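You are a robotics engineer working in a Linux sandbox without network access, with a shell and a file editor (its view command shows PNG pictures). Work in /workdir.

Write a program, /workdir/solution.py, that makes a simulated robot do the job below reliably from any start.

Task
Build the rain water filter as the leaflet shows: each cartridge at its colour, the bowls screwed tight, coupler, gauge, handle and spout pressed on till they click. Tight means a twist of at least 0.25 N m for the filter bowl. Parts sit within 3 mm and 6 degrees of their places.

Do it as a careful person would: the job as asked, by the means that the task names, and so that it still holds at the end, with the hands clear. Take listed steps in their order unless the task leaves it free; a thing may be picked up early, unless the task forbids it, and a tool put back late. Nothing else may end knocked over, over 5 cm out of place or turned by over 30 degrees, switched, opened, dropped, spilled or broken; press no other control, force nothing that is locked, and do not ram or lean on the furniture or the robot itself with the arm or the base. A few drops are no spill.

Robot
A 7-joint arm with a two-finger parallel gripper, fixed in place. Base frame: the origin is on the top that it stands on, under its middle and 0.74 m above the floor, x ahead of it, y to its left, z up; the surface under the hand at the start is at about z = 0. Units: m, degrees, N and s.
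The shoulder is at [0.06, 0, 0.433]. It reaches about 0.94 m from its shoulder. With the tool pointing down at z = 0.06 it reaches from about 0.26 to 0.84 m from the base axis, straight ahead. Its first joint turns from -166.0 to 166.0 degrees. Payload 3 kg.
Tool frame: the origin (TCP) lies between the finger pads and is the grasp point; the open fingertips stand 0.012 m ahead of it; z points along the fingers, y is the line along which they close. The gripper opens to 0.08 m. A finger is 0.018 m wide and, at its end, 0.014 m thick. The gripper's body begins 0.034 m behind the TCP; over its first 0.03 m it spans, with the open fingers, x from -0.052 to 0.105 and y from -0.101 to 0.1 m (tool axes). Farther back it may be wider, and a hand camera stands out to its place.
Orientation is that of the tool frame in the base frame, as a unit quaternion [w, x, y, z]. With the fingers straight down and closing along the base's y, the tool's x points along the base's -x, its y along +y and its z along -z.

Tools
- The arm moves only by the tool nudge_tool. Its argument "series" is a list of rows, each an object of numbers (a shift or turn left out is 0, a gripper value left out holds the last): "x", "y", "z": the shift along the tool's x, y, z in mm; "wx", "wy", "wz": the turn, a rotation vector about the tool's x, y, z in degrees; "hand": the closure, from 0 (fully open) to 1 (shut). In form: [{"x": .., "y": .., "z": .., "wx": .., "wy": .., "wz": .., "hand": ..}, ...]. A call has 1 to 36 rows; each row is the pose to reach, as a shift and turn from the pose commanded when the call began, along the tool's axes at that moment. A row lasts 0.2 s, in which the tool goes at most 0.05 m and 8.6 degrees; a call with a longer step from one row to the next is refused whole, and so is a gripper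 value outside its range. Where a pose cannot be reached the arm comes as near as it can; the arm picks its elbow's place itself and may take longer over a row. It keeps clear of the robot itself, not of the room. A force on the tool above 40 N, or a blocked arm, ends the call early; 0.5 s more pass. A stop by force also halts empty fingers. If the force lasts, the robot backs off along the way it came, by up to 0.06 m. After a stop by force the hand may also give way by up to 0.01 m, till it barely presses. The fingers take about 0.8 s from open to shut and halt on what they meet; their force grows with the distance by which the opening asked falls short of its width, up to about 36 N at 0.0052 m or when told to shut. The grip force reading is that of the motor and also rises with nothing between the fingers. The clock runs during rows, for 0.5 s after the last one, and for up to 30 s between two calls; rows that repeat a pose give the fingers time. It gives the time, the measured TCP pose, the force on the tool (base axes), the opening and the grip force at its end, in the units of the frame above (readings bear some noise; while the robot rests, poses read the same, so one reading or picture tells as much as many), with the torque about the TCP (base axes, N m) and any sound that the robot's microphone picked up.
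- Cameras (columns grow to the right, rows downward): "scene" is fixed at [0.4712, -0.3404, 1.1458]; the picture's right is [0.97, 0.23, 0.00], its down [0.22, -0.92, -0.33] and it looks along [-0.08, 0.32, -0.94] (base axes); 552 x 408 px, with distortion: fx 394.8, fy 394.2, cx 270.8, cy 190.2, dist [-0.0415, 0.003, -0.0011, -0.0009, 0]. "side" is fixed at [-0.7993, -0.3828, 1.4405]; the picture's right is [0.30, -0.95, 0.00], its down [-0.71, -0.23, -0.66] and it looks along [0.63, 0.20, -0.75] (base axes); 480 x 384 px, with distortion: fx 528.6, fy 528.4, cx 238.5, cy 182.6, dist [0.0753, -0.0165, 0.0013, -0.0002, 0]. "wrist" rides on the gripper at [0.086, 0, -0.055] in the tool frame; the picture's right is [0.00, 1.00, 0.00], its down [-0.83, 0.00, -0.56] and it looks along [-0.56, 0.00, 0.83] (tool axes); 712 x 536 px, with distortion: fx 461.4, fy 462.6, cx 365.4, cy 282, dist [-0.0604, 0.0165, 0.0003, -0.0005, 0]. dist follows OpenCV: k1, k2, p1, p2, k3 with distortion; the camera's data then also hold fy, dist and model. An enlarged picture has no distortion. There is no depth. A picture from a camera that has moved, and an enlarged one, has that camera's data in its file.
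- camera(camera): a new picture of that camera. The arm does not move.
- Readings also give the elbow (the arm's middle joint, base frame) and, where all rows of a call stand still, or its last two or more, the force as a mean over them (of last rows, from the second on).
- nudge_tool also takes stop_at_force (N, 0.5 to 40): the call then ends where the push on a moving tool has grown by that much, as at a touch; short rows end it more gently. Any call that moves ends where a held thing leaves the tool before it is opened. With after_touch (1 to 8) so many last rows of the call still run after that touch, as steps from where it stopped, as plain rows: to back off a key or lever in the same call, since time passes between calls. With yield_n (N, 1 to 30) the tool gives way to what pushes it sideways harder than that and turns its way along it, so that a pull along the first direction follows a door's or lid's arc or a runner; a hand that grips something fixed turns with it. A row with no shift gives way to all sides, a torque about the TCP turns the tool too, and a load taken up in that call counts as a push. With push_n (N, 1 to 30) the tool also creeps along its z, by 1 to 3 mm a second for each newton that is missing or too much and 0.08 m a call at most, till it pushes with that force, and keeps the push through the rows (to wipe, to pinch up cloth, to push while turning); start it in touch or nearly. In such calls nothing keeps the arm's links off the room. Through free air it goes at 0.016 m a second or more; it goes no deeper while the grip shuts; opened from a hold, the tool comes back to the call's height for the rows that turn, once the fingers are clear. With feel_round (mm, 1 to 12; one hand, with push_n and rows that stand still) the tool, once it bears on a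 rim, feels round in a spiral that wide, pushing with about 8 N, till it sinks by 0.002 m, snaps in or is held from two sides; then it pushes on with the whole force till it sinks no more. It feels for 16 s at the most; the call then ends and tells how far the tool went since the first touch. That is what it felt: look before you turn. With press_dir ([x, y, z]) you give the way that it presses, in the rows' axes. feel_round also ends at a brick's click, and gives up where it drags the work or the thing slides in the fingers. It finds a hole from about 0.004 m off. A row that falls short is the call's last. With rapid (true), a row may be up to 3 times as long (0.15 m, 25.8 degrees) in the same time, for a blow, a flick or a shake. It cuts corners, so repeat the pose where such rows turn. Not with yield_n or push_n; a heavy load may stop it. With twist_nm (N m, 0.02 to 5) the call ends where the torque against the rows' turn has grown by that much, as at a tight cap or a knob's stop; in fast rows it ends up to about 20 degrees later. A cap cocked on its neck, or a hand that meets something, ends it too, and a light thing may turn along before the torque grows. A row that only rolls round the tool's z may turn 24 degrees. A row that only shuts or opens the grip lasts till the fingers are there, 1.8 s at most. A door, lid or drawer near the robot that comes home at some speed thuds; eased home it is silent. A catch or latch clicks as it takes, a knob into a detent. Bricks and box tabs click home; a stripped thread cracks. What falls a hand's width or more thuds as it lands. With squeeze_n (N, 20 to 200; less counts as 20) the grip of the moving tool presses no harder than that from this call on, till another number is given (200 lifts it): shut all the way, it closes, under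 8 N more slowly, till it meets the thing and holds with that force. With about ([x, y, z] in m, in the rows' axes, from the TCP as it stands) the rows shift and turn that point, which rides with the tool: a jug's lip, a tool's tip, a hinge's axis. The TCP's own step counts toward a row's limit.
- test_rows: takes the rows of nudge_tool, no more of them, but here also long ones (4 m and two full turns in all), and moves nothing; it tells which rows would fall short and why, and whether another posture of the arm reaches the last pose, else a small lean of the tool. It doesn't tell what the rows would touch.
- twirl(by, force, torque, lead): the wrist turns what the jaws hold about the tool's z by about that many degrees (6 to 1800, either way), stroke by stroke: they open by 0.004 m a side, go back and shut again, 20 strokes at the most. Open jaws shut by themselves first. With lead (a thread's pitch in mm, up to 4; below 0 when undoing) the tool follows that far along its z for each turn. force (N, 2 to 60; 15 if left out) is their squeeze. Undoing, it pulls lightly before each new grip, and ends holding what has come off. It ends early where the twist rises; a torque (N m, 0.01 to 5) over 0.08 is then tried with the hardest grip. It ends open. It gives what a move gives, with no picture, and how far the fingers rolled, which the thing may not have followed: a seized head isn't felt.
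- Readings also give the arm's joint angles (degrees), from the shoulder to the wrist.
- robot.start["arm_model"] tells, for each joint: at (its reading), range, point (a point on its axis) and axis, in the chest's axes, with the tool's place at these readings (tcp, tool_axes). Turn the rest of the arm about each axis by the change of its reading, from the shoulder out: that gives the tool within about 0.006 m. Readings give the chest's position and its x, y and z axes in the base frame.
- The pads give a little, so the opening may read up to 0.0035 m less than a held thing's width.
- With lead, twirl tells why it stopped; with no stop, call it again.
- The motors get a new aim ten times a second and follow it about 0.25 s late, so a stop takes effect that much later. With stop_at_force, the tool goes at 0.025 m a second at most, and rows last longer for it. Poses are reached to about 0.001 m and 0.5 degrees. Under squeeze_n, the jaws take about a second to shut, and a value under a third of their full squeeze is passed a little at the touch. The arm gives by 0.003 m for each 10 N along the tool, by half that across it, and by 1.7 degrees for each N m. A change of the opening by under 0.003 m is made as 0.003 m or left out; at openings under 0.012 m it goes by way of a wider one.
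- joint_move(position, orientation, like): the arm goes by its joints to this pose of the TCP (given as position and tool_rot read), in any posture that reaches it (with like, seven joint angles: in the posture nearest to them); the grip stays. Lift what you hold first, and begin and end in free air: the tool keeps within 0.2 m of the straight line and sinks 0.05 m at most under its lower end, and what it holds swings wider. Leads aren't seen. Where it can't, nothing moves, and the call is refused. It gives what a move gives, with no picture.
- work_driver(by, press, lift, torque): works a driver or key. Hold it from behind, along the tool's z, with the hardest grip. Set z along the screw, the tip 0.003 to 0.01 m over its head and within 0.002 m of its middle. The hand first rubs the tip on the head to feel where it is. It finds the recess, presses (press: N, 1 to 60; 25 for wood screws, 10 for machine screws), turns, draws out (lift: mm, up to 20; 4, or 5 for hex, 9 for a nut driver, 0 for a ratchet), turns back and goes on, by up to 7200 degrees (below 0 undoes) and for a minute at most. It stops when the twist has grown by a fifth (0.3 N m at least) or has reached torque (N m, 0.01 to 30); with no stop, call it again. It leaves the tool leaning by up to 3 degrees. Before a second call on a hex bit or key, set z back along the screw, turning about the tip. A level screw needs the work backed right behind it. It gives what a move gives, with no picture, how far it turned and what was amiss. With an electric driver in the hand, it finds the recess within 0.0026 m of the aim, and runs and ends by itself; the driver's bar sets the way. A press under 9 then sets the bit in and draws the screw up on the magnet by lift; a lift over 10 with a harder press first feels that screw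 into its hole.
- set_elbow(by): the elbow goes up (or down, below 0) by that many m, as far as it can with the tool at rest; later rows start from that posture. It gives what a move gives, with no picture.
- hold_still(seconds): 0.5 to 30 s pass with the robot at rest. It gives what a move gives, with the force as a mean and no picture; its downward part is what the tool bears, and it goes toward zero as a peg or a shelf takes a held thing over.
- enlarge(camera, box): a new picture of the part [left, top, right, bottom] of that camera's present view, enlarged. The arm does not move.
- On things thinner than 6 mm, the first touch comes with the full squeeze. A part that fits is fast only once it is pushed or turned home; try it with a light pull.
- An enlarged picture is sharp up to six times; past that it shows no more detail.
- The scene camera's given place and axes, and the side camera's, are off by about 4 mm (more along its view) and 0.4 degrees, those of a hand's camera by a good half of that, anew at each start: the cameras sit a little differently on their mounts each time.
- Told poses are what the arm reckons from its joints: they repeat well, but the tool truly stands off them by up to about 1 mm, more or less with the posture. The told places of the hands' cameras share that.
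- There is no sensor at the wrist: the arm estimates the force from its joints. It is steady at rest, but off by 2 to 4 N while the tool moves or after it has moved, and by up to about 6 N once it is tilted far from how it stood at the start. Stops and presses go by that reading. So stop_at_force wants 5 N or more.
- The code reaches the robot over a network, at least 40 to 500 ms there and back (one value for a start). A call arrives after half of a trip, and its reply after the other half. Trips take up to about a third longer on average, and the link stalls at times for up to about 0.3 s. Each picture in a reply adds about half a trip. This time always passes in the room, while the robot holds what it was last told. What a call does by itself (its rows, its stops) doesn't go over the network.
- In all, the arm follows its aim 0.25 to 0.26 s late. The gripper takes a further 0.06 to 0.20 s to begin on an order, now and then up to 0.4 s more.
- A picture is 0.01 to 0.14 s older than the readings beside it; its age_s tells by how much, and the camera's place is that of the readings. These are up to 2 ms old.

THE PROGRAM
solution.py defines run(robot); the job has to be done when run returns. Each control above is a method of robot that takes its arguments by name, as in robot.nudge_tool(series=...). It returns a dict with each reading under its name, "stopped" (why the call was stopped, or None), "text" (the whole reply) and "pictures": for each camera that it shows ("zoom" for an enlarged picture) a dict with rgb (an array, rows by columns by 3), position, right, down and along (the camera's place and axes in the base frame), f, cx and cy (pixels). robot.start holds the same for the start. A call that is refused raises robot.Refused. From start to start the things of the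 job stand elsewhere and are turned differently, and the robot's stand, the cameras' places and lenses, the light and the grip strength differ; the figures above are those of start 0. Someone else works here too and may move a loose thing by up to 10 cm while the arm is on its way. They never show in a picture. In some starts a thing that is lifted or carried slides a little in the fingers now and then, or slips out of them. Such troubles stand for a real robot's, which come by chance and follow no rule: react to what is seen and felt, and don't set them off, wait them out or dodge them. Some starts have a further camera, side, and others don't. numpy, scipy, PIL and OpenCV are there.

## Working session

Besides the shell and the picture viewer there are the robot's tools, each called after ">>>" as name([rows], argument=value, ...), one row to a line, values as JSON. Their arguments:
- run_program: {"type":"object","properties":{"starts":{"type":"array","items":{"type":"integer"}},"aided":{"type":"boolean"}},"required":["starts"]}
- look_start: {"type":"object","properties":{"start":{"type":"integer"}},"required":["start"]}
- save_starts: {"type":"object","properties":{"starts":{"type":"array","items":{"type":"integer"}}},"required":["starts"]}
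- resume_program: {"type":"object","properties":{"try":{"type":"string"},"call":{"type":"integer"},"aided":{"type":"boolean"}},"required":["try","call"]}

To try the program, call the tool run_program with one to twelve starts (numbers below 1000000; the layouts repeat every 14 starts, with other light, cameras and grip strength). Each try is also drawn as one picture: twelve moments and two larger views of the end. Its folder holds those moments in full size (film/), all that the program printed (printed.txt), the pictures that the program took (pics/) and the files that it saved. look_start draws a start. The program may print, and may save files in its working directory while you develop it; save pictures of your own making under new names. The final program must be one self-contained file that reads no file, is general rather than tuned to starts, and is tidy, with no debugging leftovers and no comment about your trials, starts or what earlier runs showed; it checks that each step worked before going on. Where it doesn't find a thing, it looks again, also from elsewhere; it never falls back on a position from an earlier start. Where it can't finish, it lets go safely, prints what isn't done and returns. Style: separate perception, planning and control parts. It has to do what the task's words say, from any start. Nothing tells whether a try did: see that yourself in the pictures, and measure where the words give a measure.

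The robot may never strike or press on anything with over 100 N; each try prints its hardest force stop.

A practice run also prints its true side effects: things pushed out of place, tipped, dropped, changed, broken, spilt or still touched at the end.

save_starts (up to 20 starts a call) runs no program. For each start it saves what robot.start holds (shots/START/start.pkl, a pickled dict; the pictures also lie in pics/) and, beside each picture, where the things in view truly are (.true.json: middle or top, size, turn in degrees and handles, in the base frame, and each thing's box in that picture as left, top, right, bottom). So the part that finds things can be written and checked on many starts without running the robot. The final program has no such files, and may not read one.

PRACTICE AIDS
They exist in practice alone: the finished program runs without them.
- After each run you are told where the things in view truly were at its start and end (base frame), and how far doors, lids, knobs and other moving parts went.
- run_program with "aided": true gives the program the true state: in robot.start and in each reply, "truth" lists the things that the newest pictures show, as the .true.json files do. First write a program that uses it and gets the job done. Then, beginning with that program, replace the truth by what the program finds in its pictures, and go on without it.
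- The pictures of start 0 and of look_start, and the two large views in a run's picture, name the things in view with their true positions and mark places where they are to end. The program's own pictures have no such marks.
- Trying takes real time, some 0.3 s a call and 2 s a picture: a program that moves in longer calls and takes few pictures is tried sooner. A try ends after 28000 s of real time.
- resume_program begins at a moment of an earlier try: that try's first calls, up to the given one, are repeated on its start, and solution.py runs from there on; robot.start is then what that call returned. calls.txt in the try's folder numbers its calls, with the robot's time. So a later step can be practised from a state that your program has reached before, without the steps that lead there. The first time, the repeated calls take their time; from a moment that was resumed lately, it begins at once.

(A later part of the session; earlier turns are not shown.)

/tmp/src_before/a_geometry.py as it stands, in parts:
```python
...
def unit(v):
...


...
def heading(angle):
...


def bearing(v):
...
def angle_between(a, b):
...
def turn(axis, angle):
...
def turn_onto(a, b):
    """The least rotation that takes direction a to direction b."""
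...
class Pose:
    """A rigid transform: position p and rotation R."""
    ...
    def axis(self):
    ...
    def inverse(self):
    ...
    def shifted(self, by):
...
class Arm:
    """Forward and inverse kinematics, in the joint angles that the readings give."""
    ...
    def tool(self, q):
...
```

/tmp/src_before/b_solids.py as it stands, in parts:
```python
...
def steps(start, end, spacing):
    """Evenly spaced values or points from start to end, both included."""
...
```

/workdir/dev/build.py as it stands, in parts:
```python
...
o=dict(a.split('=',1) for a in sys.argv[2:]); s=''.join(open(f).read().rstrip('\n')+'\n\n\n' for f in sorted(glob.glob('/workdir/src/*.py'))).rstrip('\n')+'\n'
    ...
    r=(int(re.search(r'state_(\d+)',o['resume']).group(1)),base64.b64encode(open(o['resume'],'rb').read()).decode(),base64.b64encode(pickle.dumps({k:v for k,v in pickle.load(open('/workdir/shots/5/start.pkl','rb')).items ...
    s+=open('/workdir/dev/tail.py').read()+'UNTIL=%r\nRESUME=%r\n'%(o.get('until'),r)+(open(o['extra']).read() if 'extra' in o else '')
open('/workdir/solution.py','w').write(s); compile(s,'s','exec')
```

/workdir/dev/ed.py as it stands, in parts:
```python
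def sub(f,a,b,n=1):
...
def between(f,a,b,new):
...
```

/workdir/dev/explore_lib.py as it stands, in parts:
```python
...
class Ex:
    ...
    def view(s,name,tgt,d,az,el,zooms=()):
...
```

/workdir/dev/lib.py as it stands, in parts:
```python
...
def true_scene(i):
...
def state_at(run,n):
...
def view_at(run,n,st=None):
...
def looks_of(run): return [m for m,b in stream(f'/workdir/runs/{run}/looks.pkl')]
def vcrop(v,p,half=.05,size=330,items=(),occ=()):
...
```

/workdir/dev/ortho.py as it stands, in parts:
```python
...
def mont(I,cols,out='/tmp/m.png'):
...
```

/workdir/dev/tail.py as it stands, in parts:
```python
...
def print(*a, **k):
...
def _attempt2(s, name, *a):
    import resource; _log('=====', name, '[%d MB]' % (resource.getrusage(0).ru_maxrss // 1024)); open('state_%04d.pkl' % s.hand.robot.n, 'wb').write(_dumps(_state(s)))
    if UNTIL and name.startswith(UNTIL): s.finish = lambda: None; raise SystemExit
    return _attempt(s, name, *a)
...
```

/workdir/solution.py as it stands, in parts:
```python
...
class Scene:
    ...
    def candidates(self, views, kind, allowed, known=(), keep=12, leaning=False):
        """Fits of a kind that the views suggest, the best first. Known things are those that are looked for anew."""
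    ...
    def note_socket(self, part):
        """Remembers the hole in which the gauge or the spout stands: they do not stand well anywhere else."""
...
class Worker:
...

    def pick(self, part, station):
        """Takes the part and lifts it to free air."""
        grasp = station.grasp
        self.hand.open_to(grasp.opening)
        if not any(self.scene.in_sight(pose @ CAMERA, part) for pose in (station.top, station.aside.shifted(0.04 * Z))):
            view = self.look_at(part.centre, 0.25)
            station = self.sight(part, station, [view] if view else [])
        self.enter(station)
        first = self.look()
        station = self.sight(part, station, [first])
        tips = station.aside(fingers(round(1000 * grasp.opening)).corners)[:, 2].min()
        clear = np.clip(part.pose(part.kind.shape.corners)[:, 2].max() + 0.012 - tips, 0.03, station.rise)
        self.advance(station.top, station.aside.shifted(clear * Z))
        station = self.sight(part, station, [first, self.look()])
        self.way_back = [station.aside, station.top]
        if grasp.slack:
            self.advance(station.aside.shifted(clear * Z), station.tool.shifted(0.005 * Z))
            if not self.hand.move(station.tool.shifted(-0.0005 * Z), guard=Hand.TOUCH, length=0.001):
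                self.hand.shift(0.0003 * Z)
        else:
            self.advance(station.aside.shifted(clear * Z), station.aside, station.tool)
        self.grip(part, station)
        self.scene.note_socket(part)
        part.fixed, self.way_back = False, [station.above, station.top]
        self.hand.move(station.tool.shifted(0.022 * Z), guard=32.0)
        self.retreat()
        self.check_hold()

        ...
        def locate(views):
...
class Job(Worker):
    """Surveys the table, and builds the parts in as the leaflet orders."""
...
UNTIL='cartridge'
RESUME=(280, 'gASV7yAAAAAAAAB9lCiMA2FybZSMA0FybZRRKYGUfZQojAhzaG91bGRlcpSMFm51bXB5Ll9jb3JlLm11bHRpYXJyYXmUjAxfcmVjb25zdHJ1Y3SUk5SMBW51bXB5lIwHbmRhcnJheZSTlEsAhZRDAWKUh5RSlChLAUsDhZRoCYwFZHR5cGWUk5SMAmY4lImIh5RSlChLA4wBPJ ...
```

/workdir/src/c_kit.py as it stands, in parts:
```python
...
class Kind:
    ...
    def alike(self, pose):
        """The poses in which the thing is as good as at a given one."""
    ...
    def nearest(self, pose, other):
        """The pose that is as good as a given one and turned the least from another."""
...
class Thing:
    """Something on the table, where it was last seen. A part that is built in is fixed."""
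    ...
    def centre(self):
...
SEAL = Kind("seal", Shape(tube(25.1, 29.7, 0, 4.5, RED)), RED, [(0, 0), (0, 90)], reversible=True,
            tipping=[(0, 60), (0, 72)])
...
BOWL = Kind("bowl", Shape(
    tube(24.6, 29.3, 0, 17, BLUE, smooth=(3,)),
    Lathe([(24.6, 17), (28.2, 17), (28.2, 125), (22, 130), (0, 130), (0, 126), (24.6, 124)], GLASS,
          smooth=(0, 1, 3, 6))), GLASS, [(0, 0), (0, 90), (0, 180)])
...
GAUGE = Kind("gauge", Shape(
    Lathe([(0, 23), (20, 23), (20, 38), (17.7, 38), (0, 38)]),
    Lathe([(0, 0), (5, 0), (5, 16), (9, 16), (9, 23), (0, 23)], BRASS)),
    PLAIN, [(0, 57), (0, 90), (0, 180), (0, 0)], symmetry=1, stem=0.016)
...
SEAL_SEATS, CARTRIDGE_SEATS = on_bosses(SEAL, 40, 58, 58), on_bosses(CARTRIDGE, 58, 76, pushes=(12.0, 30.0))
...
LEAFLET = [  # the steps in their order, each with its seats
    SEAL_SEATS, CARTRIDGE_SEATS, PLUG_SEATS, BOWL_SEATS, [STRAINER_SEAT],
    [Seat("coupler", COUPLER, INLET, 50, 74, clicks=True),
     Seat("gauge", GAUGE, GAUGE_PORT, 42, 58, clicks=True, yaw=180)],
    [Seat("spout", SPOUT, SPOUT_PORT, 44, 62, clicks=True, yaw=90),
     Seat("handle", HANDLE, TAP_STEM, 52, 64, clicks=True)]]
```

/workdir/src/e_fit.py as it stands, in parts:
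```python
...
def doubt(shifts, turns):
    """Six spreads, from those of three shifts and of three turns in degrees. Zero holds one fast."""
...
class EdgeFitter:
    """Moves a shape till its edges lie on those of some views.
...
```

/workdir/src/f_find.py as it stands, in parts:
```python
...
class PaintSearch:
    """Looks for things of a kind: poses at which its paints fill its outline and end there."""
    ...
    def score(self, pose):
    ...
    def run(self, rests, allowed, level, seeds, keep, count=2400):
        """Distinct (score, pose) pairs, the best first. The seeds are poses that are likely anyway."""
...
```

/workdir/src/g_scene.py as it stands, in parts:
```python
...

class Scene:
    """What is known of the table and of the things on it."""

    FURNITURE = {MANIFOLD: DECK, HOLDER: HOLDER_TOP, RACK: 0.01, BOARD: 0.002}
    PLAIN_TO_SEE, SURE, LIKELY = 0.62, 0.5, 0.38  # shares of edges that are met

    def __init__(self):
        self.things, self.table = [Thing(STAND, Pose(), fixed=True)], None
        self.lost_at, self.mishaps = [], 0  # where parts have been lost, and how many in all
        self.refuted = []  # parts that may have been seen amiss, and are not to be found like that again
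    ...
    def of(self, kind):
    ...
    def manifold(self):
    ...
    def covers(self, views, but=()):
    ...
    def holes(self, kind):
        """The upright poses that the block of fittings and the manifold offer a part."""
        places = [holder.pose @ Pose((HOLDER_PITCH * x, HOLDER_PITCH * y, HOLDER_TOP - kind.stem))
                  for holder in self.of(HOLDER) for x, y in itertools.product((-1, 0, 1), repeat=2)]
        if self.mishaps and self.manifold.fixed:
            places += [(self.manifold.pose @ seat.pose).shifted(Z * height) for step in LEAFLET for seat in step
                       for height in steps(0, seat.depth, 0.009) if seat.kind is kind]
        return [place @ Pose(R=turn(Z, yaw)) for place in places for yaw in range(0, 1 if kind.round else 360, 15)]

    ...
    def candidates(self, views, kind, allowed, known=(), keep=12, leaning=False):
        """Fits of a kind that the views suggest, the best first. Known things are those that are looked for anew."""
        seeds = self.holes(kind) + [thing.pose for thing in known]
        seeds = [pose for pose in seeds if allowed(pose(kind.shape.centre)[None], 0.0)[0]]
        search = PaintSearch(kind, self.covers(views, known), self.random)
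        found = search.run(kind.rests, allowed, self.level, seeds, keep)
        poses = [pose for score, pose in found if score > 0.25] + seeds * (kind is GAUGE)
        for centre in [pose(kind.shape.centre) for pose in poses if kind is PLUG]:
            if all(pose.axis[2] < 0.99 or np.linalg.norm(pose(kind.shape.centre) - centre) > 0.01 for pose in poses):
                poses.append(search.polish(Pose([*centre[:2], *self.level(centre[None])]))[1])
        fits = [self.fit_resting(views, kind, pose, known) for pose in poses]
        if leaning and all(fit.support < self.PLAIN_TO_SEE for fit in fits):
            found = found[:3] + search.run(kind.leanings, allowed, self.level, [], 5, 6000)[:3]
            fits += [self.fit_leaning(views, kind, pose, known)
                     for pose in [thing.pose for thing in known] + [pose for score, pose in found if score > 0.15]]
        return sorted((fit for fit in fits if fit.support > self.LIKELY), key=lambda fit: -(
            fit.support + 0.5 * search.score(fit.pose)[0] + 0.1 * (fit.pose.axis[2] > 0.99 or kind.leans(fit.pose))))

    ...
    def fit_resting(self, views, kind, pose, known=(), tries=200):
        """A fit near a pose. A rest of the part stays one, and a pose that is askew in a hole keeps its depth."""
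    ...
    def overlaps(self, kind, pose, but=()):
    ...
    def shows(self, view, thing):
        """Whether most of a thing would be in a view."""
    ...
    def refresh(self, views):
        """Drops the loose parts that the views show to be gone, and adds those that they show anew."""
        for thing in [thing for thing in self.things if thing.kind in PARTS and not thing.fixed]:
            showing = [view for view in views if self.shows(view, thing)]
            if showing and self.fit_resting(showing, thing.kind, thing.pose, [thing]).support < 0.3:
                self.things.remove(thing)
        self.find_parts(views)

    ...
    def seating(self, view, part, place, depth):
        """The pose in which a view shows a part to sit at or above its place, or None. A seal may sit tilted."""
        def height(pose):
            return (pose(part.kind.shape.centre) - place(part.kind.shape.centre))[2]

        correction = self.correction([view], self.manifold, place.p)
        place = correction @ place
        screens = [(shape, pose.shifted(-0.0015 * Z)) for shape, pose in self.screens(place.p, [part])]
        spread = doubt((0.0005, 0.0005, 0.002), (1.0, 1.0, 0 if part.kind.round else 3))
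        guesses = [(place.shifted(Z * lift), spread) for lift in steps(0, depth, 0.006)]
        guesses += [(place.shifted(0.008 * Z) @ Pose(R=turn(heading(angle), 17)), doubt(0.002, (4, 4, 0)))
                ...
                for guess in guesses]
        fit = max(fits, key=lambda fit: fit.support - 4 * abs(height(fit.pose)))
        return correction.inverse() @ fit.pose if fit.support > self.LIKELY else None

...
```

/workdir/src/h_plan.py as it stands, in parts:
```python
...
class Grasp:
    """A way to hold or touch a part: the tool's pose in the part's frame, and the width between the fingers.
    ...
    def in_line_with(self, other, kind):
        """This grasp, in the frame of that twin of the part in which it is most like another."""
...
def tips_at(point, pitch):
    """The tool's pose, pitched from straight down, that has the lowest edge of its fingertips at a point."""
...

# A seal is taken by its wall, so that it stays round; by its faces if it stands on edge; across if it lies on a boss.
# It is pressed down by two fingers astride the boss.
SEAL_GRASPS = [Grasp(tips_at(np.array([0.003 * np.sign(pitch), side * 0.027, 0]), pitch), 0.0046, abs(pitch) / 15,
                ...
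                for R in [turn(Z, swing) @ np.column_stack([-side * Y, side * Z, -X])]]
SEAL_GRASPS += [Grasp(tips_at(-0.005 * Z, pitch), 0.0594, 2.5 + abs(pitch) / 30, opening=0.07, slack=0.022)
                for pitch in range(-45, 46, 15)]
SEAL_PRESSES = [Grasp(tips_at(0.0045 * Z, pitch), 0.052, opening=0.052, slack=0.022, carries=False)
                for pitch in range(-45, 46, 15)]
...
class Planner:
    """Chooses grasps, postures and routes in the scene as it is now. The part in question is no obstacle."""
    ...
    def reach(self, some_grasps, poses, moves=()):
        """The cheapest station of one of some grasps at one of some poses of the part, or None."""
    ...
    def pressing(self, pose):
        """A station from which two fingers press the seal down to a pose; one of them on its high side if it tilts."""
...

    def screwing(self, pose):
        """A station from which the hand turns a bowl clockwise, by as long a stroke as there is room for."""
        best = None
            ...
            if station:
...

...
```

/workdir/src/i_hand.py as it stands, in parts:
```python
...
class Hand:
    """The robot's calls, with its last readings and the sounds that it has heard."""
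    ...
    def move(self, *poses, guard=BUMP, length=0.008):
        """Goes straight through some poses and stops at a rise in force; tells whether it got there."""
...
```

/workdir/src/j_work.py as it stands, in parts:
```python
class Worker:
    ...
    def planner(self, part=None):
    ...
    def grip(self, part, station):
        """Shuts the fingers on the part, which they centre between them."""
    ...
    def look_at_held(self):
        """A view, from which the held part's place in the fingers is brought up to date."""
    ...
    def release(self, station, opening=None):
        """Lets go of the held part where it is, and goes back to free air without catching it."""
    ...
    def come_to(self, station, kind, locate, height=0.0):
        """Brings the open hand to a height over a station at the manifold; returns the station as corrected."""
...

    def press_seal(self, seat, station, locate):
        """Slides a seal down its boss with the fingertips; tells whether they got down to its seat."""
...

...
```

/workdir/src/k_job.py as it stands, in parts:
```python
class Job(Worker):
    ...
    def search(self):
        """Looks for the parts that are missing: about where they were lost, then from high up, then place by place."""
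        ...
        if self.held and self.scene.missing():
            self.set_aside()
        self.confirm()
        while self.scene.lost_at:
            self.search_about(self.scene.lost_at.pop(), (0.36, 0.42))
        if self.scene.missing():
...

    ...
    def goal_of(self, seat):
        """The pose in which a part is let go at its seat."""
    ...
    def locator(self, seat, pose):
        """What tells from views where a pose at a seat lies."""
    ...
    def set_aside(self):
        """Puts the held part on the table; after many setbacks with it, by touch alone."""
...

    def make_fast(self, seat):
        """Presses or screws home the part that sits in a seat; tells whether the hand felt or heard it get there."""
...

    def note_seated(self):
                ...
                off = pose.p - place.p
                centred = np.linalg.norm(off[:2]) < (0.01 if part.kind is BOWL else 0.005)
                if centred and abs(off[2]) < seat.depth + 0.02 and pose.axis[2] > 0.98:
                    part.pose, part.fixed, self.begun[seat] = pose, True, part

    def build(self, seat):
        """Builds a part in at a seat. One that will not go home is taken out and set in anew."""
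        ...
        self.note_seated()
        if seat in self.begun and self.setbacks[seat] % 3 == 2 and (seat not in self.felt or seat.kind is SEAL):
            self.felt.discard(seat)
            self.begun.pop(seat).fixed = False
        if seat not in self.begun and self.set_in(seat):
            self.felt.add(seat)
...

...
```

View /tmp/m.png

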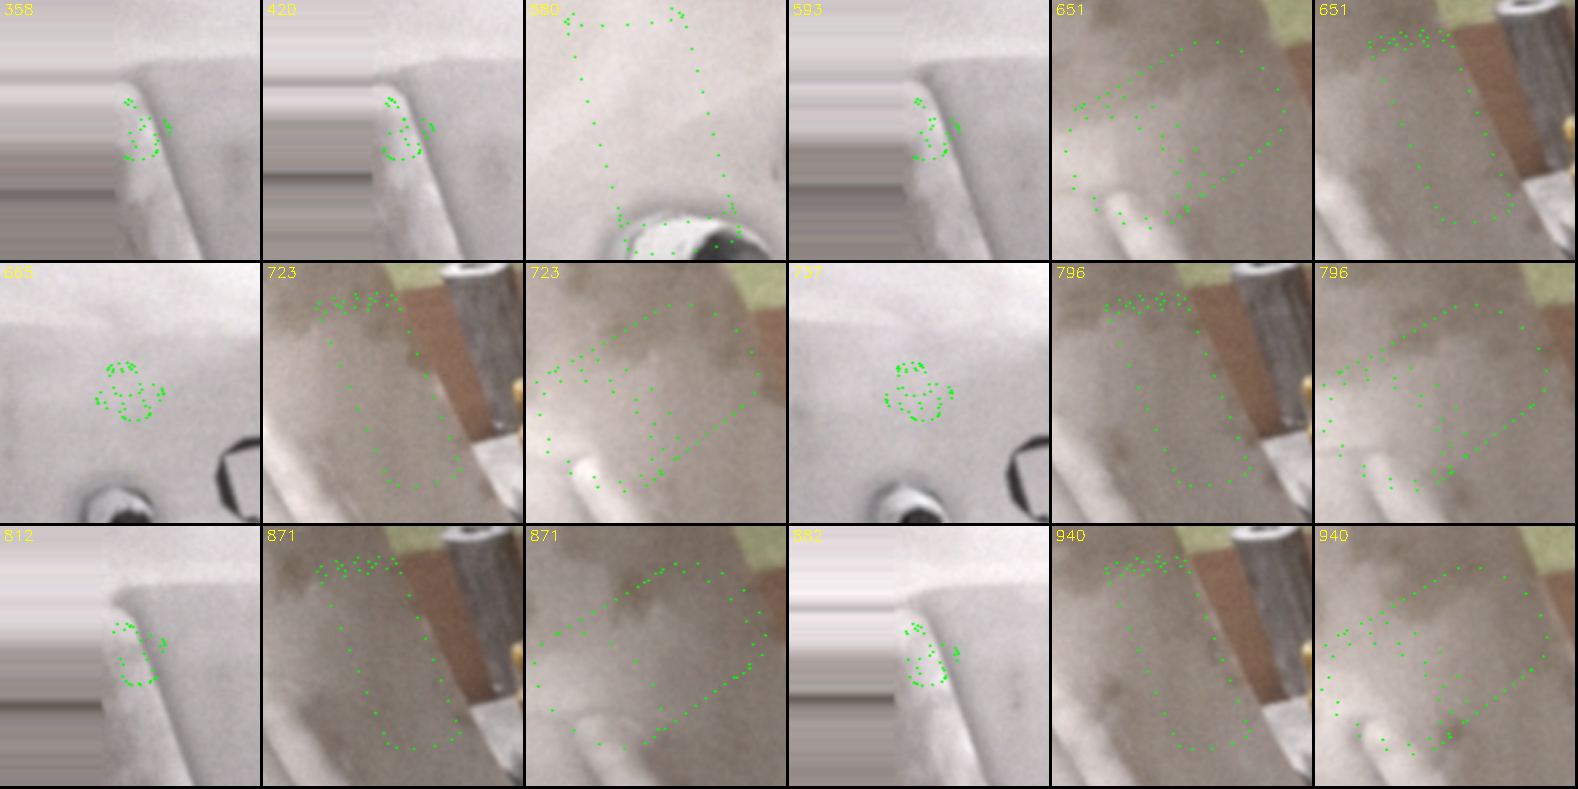

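```bash
cd /workdir && cat dev/ed.py && cat > /tmp/e.py <<'E'
exec(open('/workdir/dev/ed.py').read())
sub('g','''            showing = [view for view in views if self.shows(view, thing)]
''','''            showing = [view for view in views if self.shows(view, thing) and unit(view.pose.p - thing.centre)[2] > 0.6]
''')
sub('g','''        """Drops the loose parts that the views show to be gone, and adds those that they show anew."""''',
'''        """Drops the loose parts that views from above show to be gone, and adds those that the views show anew."""''')
sub('g','''class Scene:
''','''def seatings(kind, place, depth):
    """The poses in which a part may sit at or above its place. A seal may hang askew, one side on top of its boss."""
    askew = [place.shifted(0.0115 * Z + off * heading(angle)) @ Pose(R=turn(heading(angle + 90) @ place.R, tilt))
             for off, tilt in ((0.002, 14), (0.006, 22)) for angle in range(0, 360, 45) if kind is SEAL]
    return [place.shifted(Z * lift) for lift in steps(0, depth, 0.006)] + askew


class Scene:
''')
sub('g','''            places += [(self.manifold.pose @ seat.pose).shifted(Z * height) for step in LEAFLET for seat in step
                       for height in steps(0, seat.depth, 0.009) if seat.kind is kind]
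''','''            places += [pose for step in LEAFLET for seat in step if seat.kind is kind
                       for pose in seatings(kind, self.manifold.pose @ seat.pose, seat.depth)]
''')
sub('g','''        """The upright poses that the block''','''        """The poses that the block''')
sub('g','''        poses = [pose for score, pose in found if score > 0.25] + seeds * (kind is GAUGE)
''','''        poses = [pose for score, pose in found if score > 0.25]
        poses += [pose for pose in seeds if kind is GAUGE or (kind is SEAL and search.score(pose)[0] > 0.1)]
''')
between('g','''        spread = doubt((0.0005, 0.0005, 0.002), (1.0, 1.0, 0 if part.kind.round else 3))''','''        fit = max(fits, key=lambda fit: fit.support - 4 * abs(height(fit.pose)))''',
'''        level = doubt((0.0005, 0.0005, 0.002), (1.0, 1.0, 0 if part.kind.round else 3))
        guesses = seatings(part.kind, place, depth) + [correction @ part.pose] * (part.kind is SEAL)
        fits = [EdgeFitter([view], part.kind.shape, guess, level if guess.axis[2] > 0.995 else doubt(0.002, (4, 4, 0)),
                           screens=screens, least_seen=0.25).run(300) for guess in guesses]
''')
sub('h','''# A seal is taken by its wall, so that it stays round; by its faces if it stands on edge; across if it lies on a boss.
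# It is pressed down by two fingers astride the boss.''','''# A seal is taken by its wall, so that it stays round, or by its faces if it stands on edge.
# On its boss it is set level by two fingers that span it, and pressed down by two fingers astride the boss.''')
sub('h','''SEAL_GRASPS += [Grasp(tips_at(-0.005 * Z, pitch), 0.0594, 2.5 + abs(pitch) / 30, opening=0.07, slack=0.022)
                for pitch in range(-45, 46, 15)]
''','''SEAL_SPANS = [Grasp(tips_at(-0.004 * Z, pitch), 0.0594, abs(pitch) / 60, opening=0.07, slack=0.008, carries=False)
              for pitch in range(-60, 61, 15)]
''')
sub('h','''    def screwing(self, pose):''','''    def levelling(self, pose):
        """A station from which the hand lifts a seal that is askew on its boss, and hangs it level at a pose."""
        start = SEAL.nearest(self.part.pose, pose)
        level = Pose(pose.p, turn_onto(start.axis, Z) @ start.R) @ start.inverse()
        moves = [Pose(Z * (pose.p[2] + 0.008 - start.p[2])), level.shifted(0.006 * Z), level.shifted(-0.004 * Z)]
        return self.reach(SEAL_SPANS, SEAL.alike(start), moves)

    def screwing(self, pose):''')
sub('j','''    def press_seal(self, seat, station, locate):''','''    def level_seal(self, part, planned, locate):
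        """Spans a seal that is askew on its boss, lifts it a little, and hangs it level."""
        station = self.come_to(planned, SEAL, locate, 0.008)
        lifted, over, hung = (station.tool @ planned.tool.inverse() @ pose for pose in planned.work)
        self.hand.move(station.tool, guard=Hand.TOUCH, length=0.001)
        self.grip(part, station)
        gripped = self.grasp
        self.hand.move(lifted, over, guard=32.0, length=0.004)
        self.look_at_held()
        slid = planned.grasp.pose.inverse() @ self.grasp.in_line_with(gripped, SEAL).pose
        self.hand.move(over @ slid, hung @ slid, guard=Hand.TOUCH, length=0.001)
        self.hand.sounds.clear()
        self.release(station)

    def press_seal(self, seat, station, locate):''')
sub('k','''    def make_fast(self, seat):''','''    def straighten(self, seat):
        """Sets a seal level on its boss if it is askew there, or has not gone down under pressing."""
        part = self.begun[seat]
        askew = abs(part.pose.axis[2]) < 0.978 or self.setbacks[seat] % 2
        station = askew and self.planner(part).levelling(self.goal_of(seat))
        if station:
            self.level_seal(part, station, self.locator(seat, station.pose))

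    def make_fast(self, seat):''')
sub('k','''                centred = np.linalg.norm(off[:2]) < (0.01 if part.kind is BOWL else 0.005)
                if centred and abs(off[2]) < seat.depth + 0.02 and pose.axis[2] > 0.98:
''','''                play, upright = {SEAL: (0.02, 0.8), BOWL: (0.01, 0.98)}.get(part.kind, (0.005, 0.98))
                if np.linalg.norm(off[:2]) < play and abs(off[2]) < seat.depth + 0.02 and pose.axis[2] > upright:
''')
sub('k','''        if seat in self.begun and self.setbacks[seat] % 3 == 2 and (seat not in self.felt or seat.kind is SEAL):
            self.felt.discard(seat)
            self.begun.pop(seat).fixed = False
''','''        if seat in self.begun and self.setbacks[seat] % 3 == 2 and seat not in self.felt and seat.kind is not SEAL:
            self.begun.pop(seat).fixed = False
''')
sub('k','''                self.set_aside()
            if self.make_fast(seat):''','''                self.set_aside()
            if seat.kind is SEAL:
                self.straighten(seat)
            if self.make_fast(seat):''')
E
python /tmp/e.py && grep -n "def nearest" -B12 -A14 src/c_kit.py && grep -n "def turn\b\|def turn(" -A6 src/a_geometry.py && grep -n "def score" -A22 src/f_find.py && grep -n "def leans" -A8 src/c_kit.py
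```

```text
def sub(f,a,b,n=1):
    f='/workdir/src/'+[x for x in __import__('os').listdir('/workdir/src') if x.startswith(f)][0] if '/' not in f else f
    s=open(f).read(); assert s.count(a)>=1,(f,a); open(f,'w').write(s.replace(a,b,n))
def between(f,a,b,new):
    f='/workdir/src/'+[x for x in __import__('os').listdir('/workdir/src') if x.startswith(f)][0] if '/' not in f else f
    s=open(f).read(); i=s.index(a); j=s.index(b,i+1) if b else len(s); open(f,'w').write(s[:i]+new+s[j:])
38-    def leans(self, pose):
39-        """Whether a pose is none of the rests, nor upright."""
40-        if self.round:
41-            return all(abs(angle_between(pose.axis * way, Z) - angle_between(rest.axis, Z)) > 2.0
42-                       for rest in self.rests for way in (1, -1)[:1 + self.reversible])
43-        ups = [Z] + [rest.R[2] for rest in self.rests]
44-        return all(angle_between((pose @ twin).R[2], up) > 2.0 for twin in self.twins for up in ups)
45-
46-    def alike(self, pose):
47-        """The poses in which the thing is as good as at a given one."""
48-        return [pose @ twin for twin in self.twins]
49-
50:    def nearest(self, pose, other):
51-        """The pose that is as good as a given one and turned the least from another."""
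52-        if self.reversible and pose.axis @ other.axis < 0:
53-            pose = pose @ Pose().turned(turn(X, 180), self.shape.centre)
54-        if len(self.twins) > 4:
55-            return Pose(pose.p, turn_onto(other.axis, pose.axis) @ other.R)
56-        return min(self.alike(pose), key=lambda twin: twin.gap_to(other)[1])
57-
58-
59-class Thing:
60-    """Something on the table, where it was last seen. A part that is built in is fixed."""
61-
62-    def __init__(self, kind, pose, fixed=False):
63-        self.kind, self.pose, self.fixed = kind, pose, fixed
64-        self.shade = 0.0  # how bright it is, which tells the cartridges apart
48:def turn(axis, angle):
49-    return Rotation.from_rotvec(unit(axis) * angle, degrees=True).as_matrix()
50-
51-
52-def turn_onto(a, b):
53-    """The least rotation that takes direction a to direction b."""
54-    axis = np.cross(a, b)
111:    def scores(self, R, p):
112-        """A score up to 1 for each pose, and how many views' worth of evidence it rests on."""
113-        points = self.points @ R.transpose(0, 2, 1) + p[:, None]
114-        normals = self.normals @ R.transpose(0, 2, 1)
115-        outward = circle(1.0, 0.35)[:, :2]
116-        sums = np.zeros((4, len(p)))
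117-        for cover in self.covers:
118-            view = cover.view
119-            near = np.flatnonzero(view.contains(view.project(points[:, :8])).any(1))
120-            pixels, heights, sight = view.project(points[near]), points[near, :, 2], view.pose.p - p[near]
121-            area = np.maximum(np.einsum("hni,hi->hn", normals[near], sight), 0) + 1e-9
122-            shown, telling = cover.evidence(pixels, heights, self.paints)
123-            weight = telling * area / area.sum(1, keepdims=True)
124-            sums[:2, near] += [(weight * shown).sum(1), weight.sum(1)]
125-            rim = np.arange(len(near))[:, None], (pixels @ outward.T).argmax(1)
126-            halo = 1.5 + self.halo * view.focal[0] / np.linalg.norm(sight, axis=1)
127-            shown, telling = cover.evidence(pixels[rim] + halo[:, None, None] * outward, heights[rim], self.kind.paint)
128-            sums[2:, near] += [(telling * shown).mean(1), telling.mean(1)]
129-        return (sums[0] - sums[2] * (sums[1] + 0.1) / (sums[3] + 0.1)) / (sums[1] + 0.15), sums[1]
130-
131:    def score(self, pose):
132-        return tuple(float(value[0]) for value in self.scores(pose.R[None], pose.p[None]))
133-
134-    def proposals(self, rests, level, allowed, count):
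135-        """Resting poses that put some point of the thing on an unexplained pixel of its paint."""
136-        own = self.points[self.paints == self.kind.paint]
137-        found = [(np.zeros((0, 3, 3)), np.zeros((0, 3)))]
138-        for cover in self.covers:
139-            free = (cover.view.paints[self.kind.paint] > 150) & (cover.paints[self.kind.paint] == 0) & (cover.top < 1)
140-            free = cv2.morphologyEx(free.astype(np.uint8), cv2.MORPH_OPEN, np.ones((2, 2), np.uint8))
141-            pixels = np.argwhere(free)[:, ::-1].astype(float)
142-            pixels = pixels[allowed(cover.view.at_height(pixels, self.kind.shape.size / 4), self.kind.shape.size)]
143-            if len(pixels) == 0:
144-                continue
145-            pixels = self.random.choice(pixels, min(count // len(self.covers), 3 * len(pixels)))
146-            rest = self.random.integers(len(rests), size=len(pixels))
147-            yaws = Rotation.from_rotvec(np.outer(self.random.uniform(0, 2 * np.pi, len(pixels)), Z)).as_matrix()
148-            R = yaws @ np.array([pose.R for pose in rests])[rest]
149-            foot = np.array([pose.p[2] for pose in rests])[rest]
150-            arm = np.einsum("hij,hj->hi", R, self.random.choice(own, len(pixels)))
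151-            p = cover.view.at_height(pixels, foot + arm[:, 2]) - arm
152-            p = cover.view.at_height(pixels, level(p + R @ self.kind.shape.centre) + foot + arm[:, 2]) - arm
153-            keep = allowed(p + R @ self.kind.shape.centre, 0.0)
38:    def leans(self, pose):
39-        """Whether a pose is none of the rests, nor upright."""
40-        if self.round:
41-            return all(abs(angle_between(pose.axis * way, Z) - angle_between(rest.axis, Z)) > 2.0
42-                       for rest in self.rests for way in (1, -1)[:1 + self.reversible])
43-        ups = [Z] + [rest.R[2] for rest in self.rests]
44-        return all(angle_between((pose @ twin).R[2], up) > 2.0 for twin in self.twins for up in ups)
45-
46-    def alike(self, pose):
```

```bash
cd /workdir && cat > /tmp/a.py <<'E'
exec(open('/workdir/dev/lib.py').read())
run='047_start105'
L=looks_of(run)
for a in (294,320,536):
    ns=[n for n in L if n>a][:2]; st=state_at(run,ns[0]); S=st['scene']; V=[]
    for n in ns:
        V.append(view_at(run,n)); t=time.time(); k=len(S.of(SEAL)); S.refresh(V)
        print(n,[( (x.centre*1000).round().tolist(),round(angle_between(x.pose.axis,Z)),x.doubtful) for x in S.of(SEAL)],'%.1fs'%(time.time()-t))
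    place=S.manifold.pose@SEAL_SEATS[1].pose
    for v in V:
        t=time.time(); r=S.seating(v,Thing(SEAL,place),place,SEAL_SEATS[1].depth); print('   seating',r and ((r(SEAL.shape.centre)*1000).round(1),round(angle_between(r.axis,Z)),round(bearing(r.axis))),'%.1fs'%(time.time()-t))
# feasibility
arm=Arm(pickle.load(open('/workdir/shots/5/start.pkl','rb')))
for i in (5,2,3,7,9):
    S=true_scene(i); out=[]
    for seat in SEAL_SEATS:
        place=S.manifold.pose@seat.pose; row=''
        for pose in seatings(SEAL,place,0)[-8:]:
            part=S.of(SEAL)[0]; part.pose=pose; st=Planner(arm,S,part).levelling(place.shifted(Z*seat.proud)); row+=' %.0f'%st.cost if st else ' -'
        out.append('r%.2f'%np.linalg.norm(place.p[:2]-[.06,0])+row)
    print(i,' | '.join(out),flush=True)
E
time python /tmp/a.py
```

```text
299 [([214.0, 25.0, 50.0], 0, np.False_), ([330.0, -49.0, 18.0], 0, np.False_), ([213.0, 115.0, 54.0], 26, np.True_)] 1.2s
301 [([214.0, 25.0, 50.0], 0, np.False_), ([330.0, -49.0, 18.0], 0, np.False_), ([213.0, 115.0, 54.0], 26, np.True_)] 0.2s
   seating (array([216.6, 116.7,  55.3]), 24, -78) 0.9s
   seating (array([214. , 119.6,  42.1]), 1, 116) 0.8s
325 [([214.0, 25.0, 50.0], 0, np.False_), ([330.0, -49.0, 18.0], 0, np.False_)] 0.3s
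327 [([214.0, 25.0, 50.0], 0, np.False_), ([330.0, -49.0, 18.0], 0, np.False_)] 0.5s
   seating (array([206.7, 117.2,  50.7]), 23, -141) 0.9s
   seating (array([210.8, 111.9,  49.7]), 23, -141) 0.8s
541 [([214.0, 25.0, 50.0], 0, np.False_), ([-0.0, -471.0, 2.0], 0, False)] 3.9s
544 [([214.0, 25.0, 50.0], 0, np.False_), ([-0.0, -471.0, 2.0], 0, False), ([209.0, 120.0, 54.0], 25, np.False_)] 2.1s
   seating (array([213.3, 122.2,  55.7]), 20, 172) 0.8s
   seating (array([209. , 119.4,  54.2]), 25, 178) 0.7s
5 r0.41 1 1 1 1 1 1 1 1 | r0.33 1 2 1 1 1 1 2 1 | r0.25 2 2 2 3 3 3 2 2
2 r0.26 2 2 2 3 2 2 2 3 | r0.20 2 - 5 3 3 3 4 - | r0.16 4 - - 4 5 5 4 4
3 r0.27 2 2 2 3 2 2 2 3 | r0.20 2 - 5 3 3 5 3 4 | r0.16 5 - - 5 5 4 4 -
7 r0.27 2 2 2 3 2 2 2 3 | r0.20 2 4 4 3 3 5 3 - | r0.16 3 - - 4 5 5 4 5
9 r0.26 2 2 3 3 2 2 2 3 | r0.20 2 - 5 4 3 5 3 4 | r0.16 4 - - 5 5 4 4 4
real	0m41.780s
user	0m54.113s
sys	0m0.761s
```

```bash
cd /workdir && cat > /tmp/a.py <<'E'
exec(open('/workdir/dev/lib.py').read())
run='047_start105'; ims=[]
for ns in ((325,),(325,327),(541,),(301,)):
    st=state_at(run,ns[0]); S=st['scene']; V=[view_at(run,n) for n in ns]
    S.things=[t for t in S.things if not(t.kind is SEAL and np.linalg.norm(t.centre[:2]-[.213,.118])<.02)]
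    search=PaintSearch(SEAL,S.covers(V),S.random); place=S.manifold.pose@SEAL_SEATS[1].pose
    R=[]
    for p in seatings(SEAL,place,.018):
        f=S.fit_resting(V,SEAL,p); R.append((f.support,search.score(p)[0],search.score(f.pose)[0],angle_between(f.pose.axis,Z),*(f.pose(SEAL.shape.centre)*1000),S.overlaps(SEAL,f.pose),f))
    R.sort(key=lambda r:-r[0]); print(ns); print(np.array([r[:-1] for r in R[:4]],float).round(2))
    ims.append(vcrop(V[-1],place.p,half=.06,size=380,items=[(SEAL.shape,R[0][-1].pose)]))
mont(ims,4)
E
time python /tmp/a.py
```

```text
(325,)
[[  0.62   0.     0.    23.01 207.42 117.11  51.     0.  ]
 [  0.6    0.     0.    23.04 206.92 117.11  50.59   0.  ]
 [  0.42   0.     0.    19.82 205.64 116.91  51.47   0.  ]
 [  0.39   0.     0.    21.95 215.08 116.06  54.96   0.  ]]
(325, 327)
[[  0.58   0.     0.    23.52 210.77 116.93  53.01   0.  ]
 [  0.57   0.     0.    23.44 210.78 116.95  53.04   0.  ]
 [  0.42   0.     0.    19.93 211.44 117.86  51.67   0.  ]
 [  0.37   0.     0.    20.04 210.37 116.85  52.29   0.  ]]
(541,)
[[  0.67   0.04   0.    24.96 205.18 117.91  51.38   0.  ]
 [  0.66   0.     0.    24.92 205.7  118.2   51.78   0.  ]
 [  0.47   0.     0.    19.1  208.88 119.68  52.15   0.  ]
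 [  0.4    0.     0.     0.   216.01 120.35  48.32   0.  ]]
(301,)
[[  0.62   0.     0.    26.48 214.   110.58  50.87   1.  ]
 [  0.44   0.     0.     9.87 213.97 119.92  50.16   0.  ]
 [  0.44   0.     0.    19.   214.06 113.18  50.7    0.  ]
 [  0.44   0.     0.    18.8  214.08 113.47  50.88   0.  ]]
real	0m4.601s
user	0m4.651s
sys	0m0.156s
```

View /tmp/m.png

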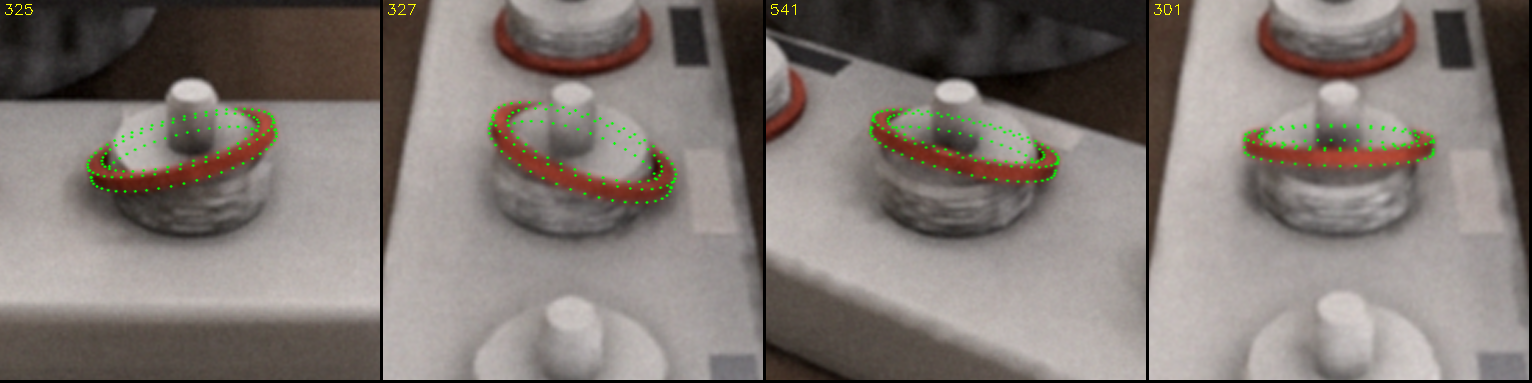

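```bash
cd /workdir && cat > /tmp/e.py <<'E'
exec(open('/workdir/dev/ed.py').read())
sub('g','''        poses = [pose for score, pose in found if score > 0.25]
        poses += [pose for pose in seeds if kind is GAUGE or (kind is SEAL and search.score(pose)[0] > 0.1)]
''','''        poses = [pose for score, pose in found if score > 0.25]
        poses += [pose for pose in seeds if kind in (GAUGE, SEAL)
                  and any(self.shows(view, Thing(kind, pose)) for view in views)]
''')
sub('j','''    def pick(self, part, station):
        """Takes the part and lifts it to free air."""
''','''    def take(self, part, station):
        """Comes down on the part, looking at it on the way, and grips it; returns the station as corrected."""
''')
sub('j','''        self.grip(part, station)
        self.scene.note_socket(part)
''','''        self.grip(part, station)
        return station

    def pick(self, part, station):
        """Takes the part and lifts it to free air."""
        station = self.take(part, station)
        self.scene.note_socket(part)
''')
between('j','''    def level_seal(self''','''    def press_seal(self''','''    def level_seal(self, part, station, goal, locate):
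        """Spans a seal that is askew on its boss, lifts it a little, and hangs it level."""
        station = self.take(part, station)
        self.hand.move(station.tool.shifted(Z * (goal.p[2] + 0.008 - station.pose.p[2])), guard=32.0, length=0.003)
        for height in (0.006, 0.006, -0.004):
            level = SEAL.nearest(locate([self.look_at_held()]), part.pose)
            self.hand.move(level.shifted(Z * height) @ self.grasp.pose, guard=Hand.TOUCH, length=0.002)
        self.hand.sounds.clear()
        self.release(station)

''')
sub('k','''        part = self.begun[seat]
        askew = abs(part.pose.axis[2]) < 0.978 or self.setbacks[seat] % 2
        station = askew and self.planner(part).levelling(self.goal_of(seat))
        if station:
            self.level_seal(part, station, self.locator(seat, station.pose))
''','''        part, goal = self.begun[seat], self.goal_of(seat)
        askew = abs(part.pose.axis[2]) < 0.978 or self.setbacks[seat] % 2
        station = askew and self.planner(part).levelling(goal)
        if station:
            self.level_seal(part, station, goal, self.locator(seat, goal))
''')
E
python /tmp/e.py; cat > /tmp/a.py <<'E'
exec(open('/workdir/dev/lib.py').read())
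run='047_start105'
L=looks_of(run)
for a in (294,320,536,600):
    ns=[n for n in L if n>a][:2]; st=state_at(run,ns[0]); S=st['scene']; V=[]
    S.things=[t for t in S.things if t.kind is not SEAL]
    for n in ns:
        V.append(view_at(run,n)); t=time.time(); k=len(S.of(SEAL)); S.refresh(V)
        print(n,[( (x.centre*1000).round().tolist(),round(angle_between(x.pose.axis,Z)),int(x.doubtful)) for x in S.of(SEAL)],'%.1fs'%(time.time()-t))
    print('   ',[((f.pose.p*1000).round().tolist(),round(f.support,2)) for f in S.candidates(V,SEAL,S.on_table) if f.pose.p[1]>.17])
E
time python /tmp/a.py; python dev/build.py dev until="seal 1" resume=runs/046_start105/state_0280.pkl; cat >> solution.py <<'E'
Job.TRIES=3
E
```

```text
299 [([332.0, -47.0, 18.0], 0, 1), ([213.0, 115.0, 54.0], 26, 1), ([216.0, 25.0, 46.0], 5, 1)] 2.8s
301 [([332.0, -47.0, 18.0], 0, 1), ([213.0, 115.0, 54.0], 26, 1), ([216.0, 25.0, 46.0], 5, 1)] 0.2s
    []
325 [([207.0, 117.0, 51.0], 23, 1), ([216.0, 25.0, 48.0], 8, 1)] 5.8s
327 [([207.0, 117.0, 51.0], 23, 1), ([216.0, 25.0, 48.0], 8, 1)] 10.6s
    []
541 [([-2.0, -474.0, 2.0], 0, 1), ([215.0, 26.0, 46.0], 6, 1), ([205.0, 118.0, 51.0], 25, 1)] 2.0s
544 [([-2.0, -474.0, 2.0], 0, 1), ([215.0, 26.0, 46.0], 6, 1), ([205.0, 118.0, 51.0], 25, 1)] 0.0s
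    []
602 [] 0.5s
604 [] 0.9s
    []
real	0m31.611s
user	0m31.338s
sys	0m0.472s
```

```bash
cd /workdir && python - <<'E'
exec(open('/workdir/dev/ed.py').read())
sub('/workdir/dev/tail.py',"    if UNTIL and name.startswith(UNTIL):","    if (UNTIL and name.startswith(UNTIL)) or s.hand.robot.n - (RESUME[0] if RESUME else 0) > LIMIT:")
sub('/workdir/dev/build.py',"'UNTIL=%r\\nRESUME=%r\\n'%(o.get('until'),r)","'LIMIT=%d\\nUNTIL=%r\\nRESUME=%r\\n'%(int(o.get('limit',2600)),o.get('until'),r)")
E
python dev/build.py dev until="cartridge" limit=300 resume=runs/046_start105/state_0280.pkl
```

```text
(no output)
```

>>> resume_program(try="046_start105", call=280)

```text
start 105: the program ran to its end; ended at 966 s after 210 calls; force stops 3, the hardest at 44 N; side effects: none; picture: runs/048_start105/film.png
truly, at the start (base frame, m): bowl seal middle [0.349, 0.141, 0.018], turned -95.0 degrees; mesh cartridge middle [0.287, 0.466, 0.045], turned 130.0 degrees; cartridge plug middle [0.414, -0.208, 0.014], turned -113.0 degrees; bowl seal middle [0.34, 0.046, 0.018], turned -95.0 degrees; sediment cartridge middle [0.211, 0.435, 0.045], turned -147.0 degrees; cartridge plug middle [0.247, -0.123, 0.014], turned 128.0 degrees; bowl seal middle [0.331, -0.049, 0.018], turned -95.0 degrees; carbon cartridge middle [0.076, 0.329, 0.045], turned 131.0 degrees; cartridge plug middle [0.368, -0.322, 0.014], turned 23.0 degrees; filter bowl middle [0.041, 0.484, 0.029], turned -150.0 degrees; filter bowl middle [0.211, 0.583, 0.029], turned 49.0 degrees; filter bowl middle [0.439, 0.414, 0.065], turned -102.0 degrees; hose coupler middle [0.232, -0.246, 0.062], turned -111.0 degrees; pressure gauge middle [0.152, -0.283, 0.028], turned -111.0 degrees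; tap handle middle [0.13, -0.341, 0.041], turned -111.0 degrees; swan neck spout middle [0.177, -0.39, 0.085], turned -21.0 degrees
truly, at the end (base frame, m): bowl seal middle [0.215, 0.12, 0.042], turned -44.0 degrees; mesh cartridge middle [0.287, 0.466, 0.045], turned 130.0 degrees; bowl seal middle [0.215, 0.025, 0.042], turned -99.0 degrees; sediment cartridge middle [0.211, 0.435, 0.045], turned -147.0 degrees; cartridge plug middle [0.002, -0.471, 0.014], turned -83.0 degrees; bowl seal middle [0.214, 0.215, 0.042], turned 36.0 degrees; carbon cartridge middle [0.076, 0.329, 0.045], turned 131.0 degrees; cartridge plug middle [0.368, -0.322, 0.014], turned 23.0 degrees; filter bowl middle [0.041, 0.484, 0.029], turned -150.0 degrees; filter bowl middle [0.211, 0.583, 0.029], turned 49.0 degrees; filter bowl middle [0.439, 0.414, 0.065], turned -102.0 degrees; hose coupler middle [0.232, -0.246, 0.062], turned -111.0 degrees; pressure gauge middle [0.152, -0.283, 0.028], turned -111.0 degrees; tap handle middle [0.13, -0.341, 0.041], turned -111.0 degrees; swan neck spout middle [0.177, -0.39, 0.085], turned -21.0 degrees; seal rest middle [0.342, 0.048, 0.008], turned -96.0 degrees
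seal 3: it is not yet home
```

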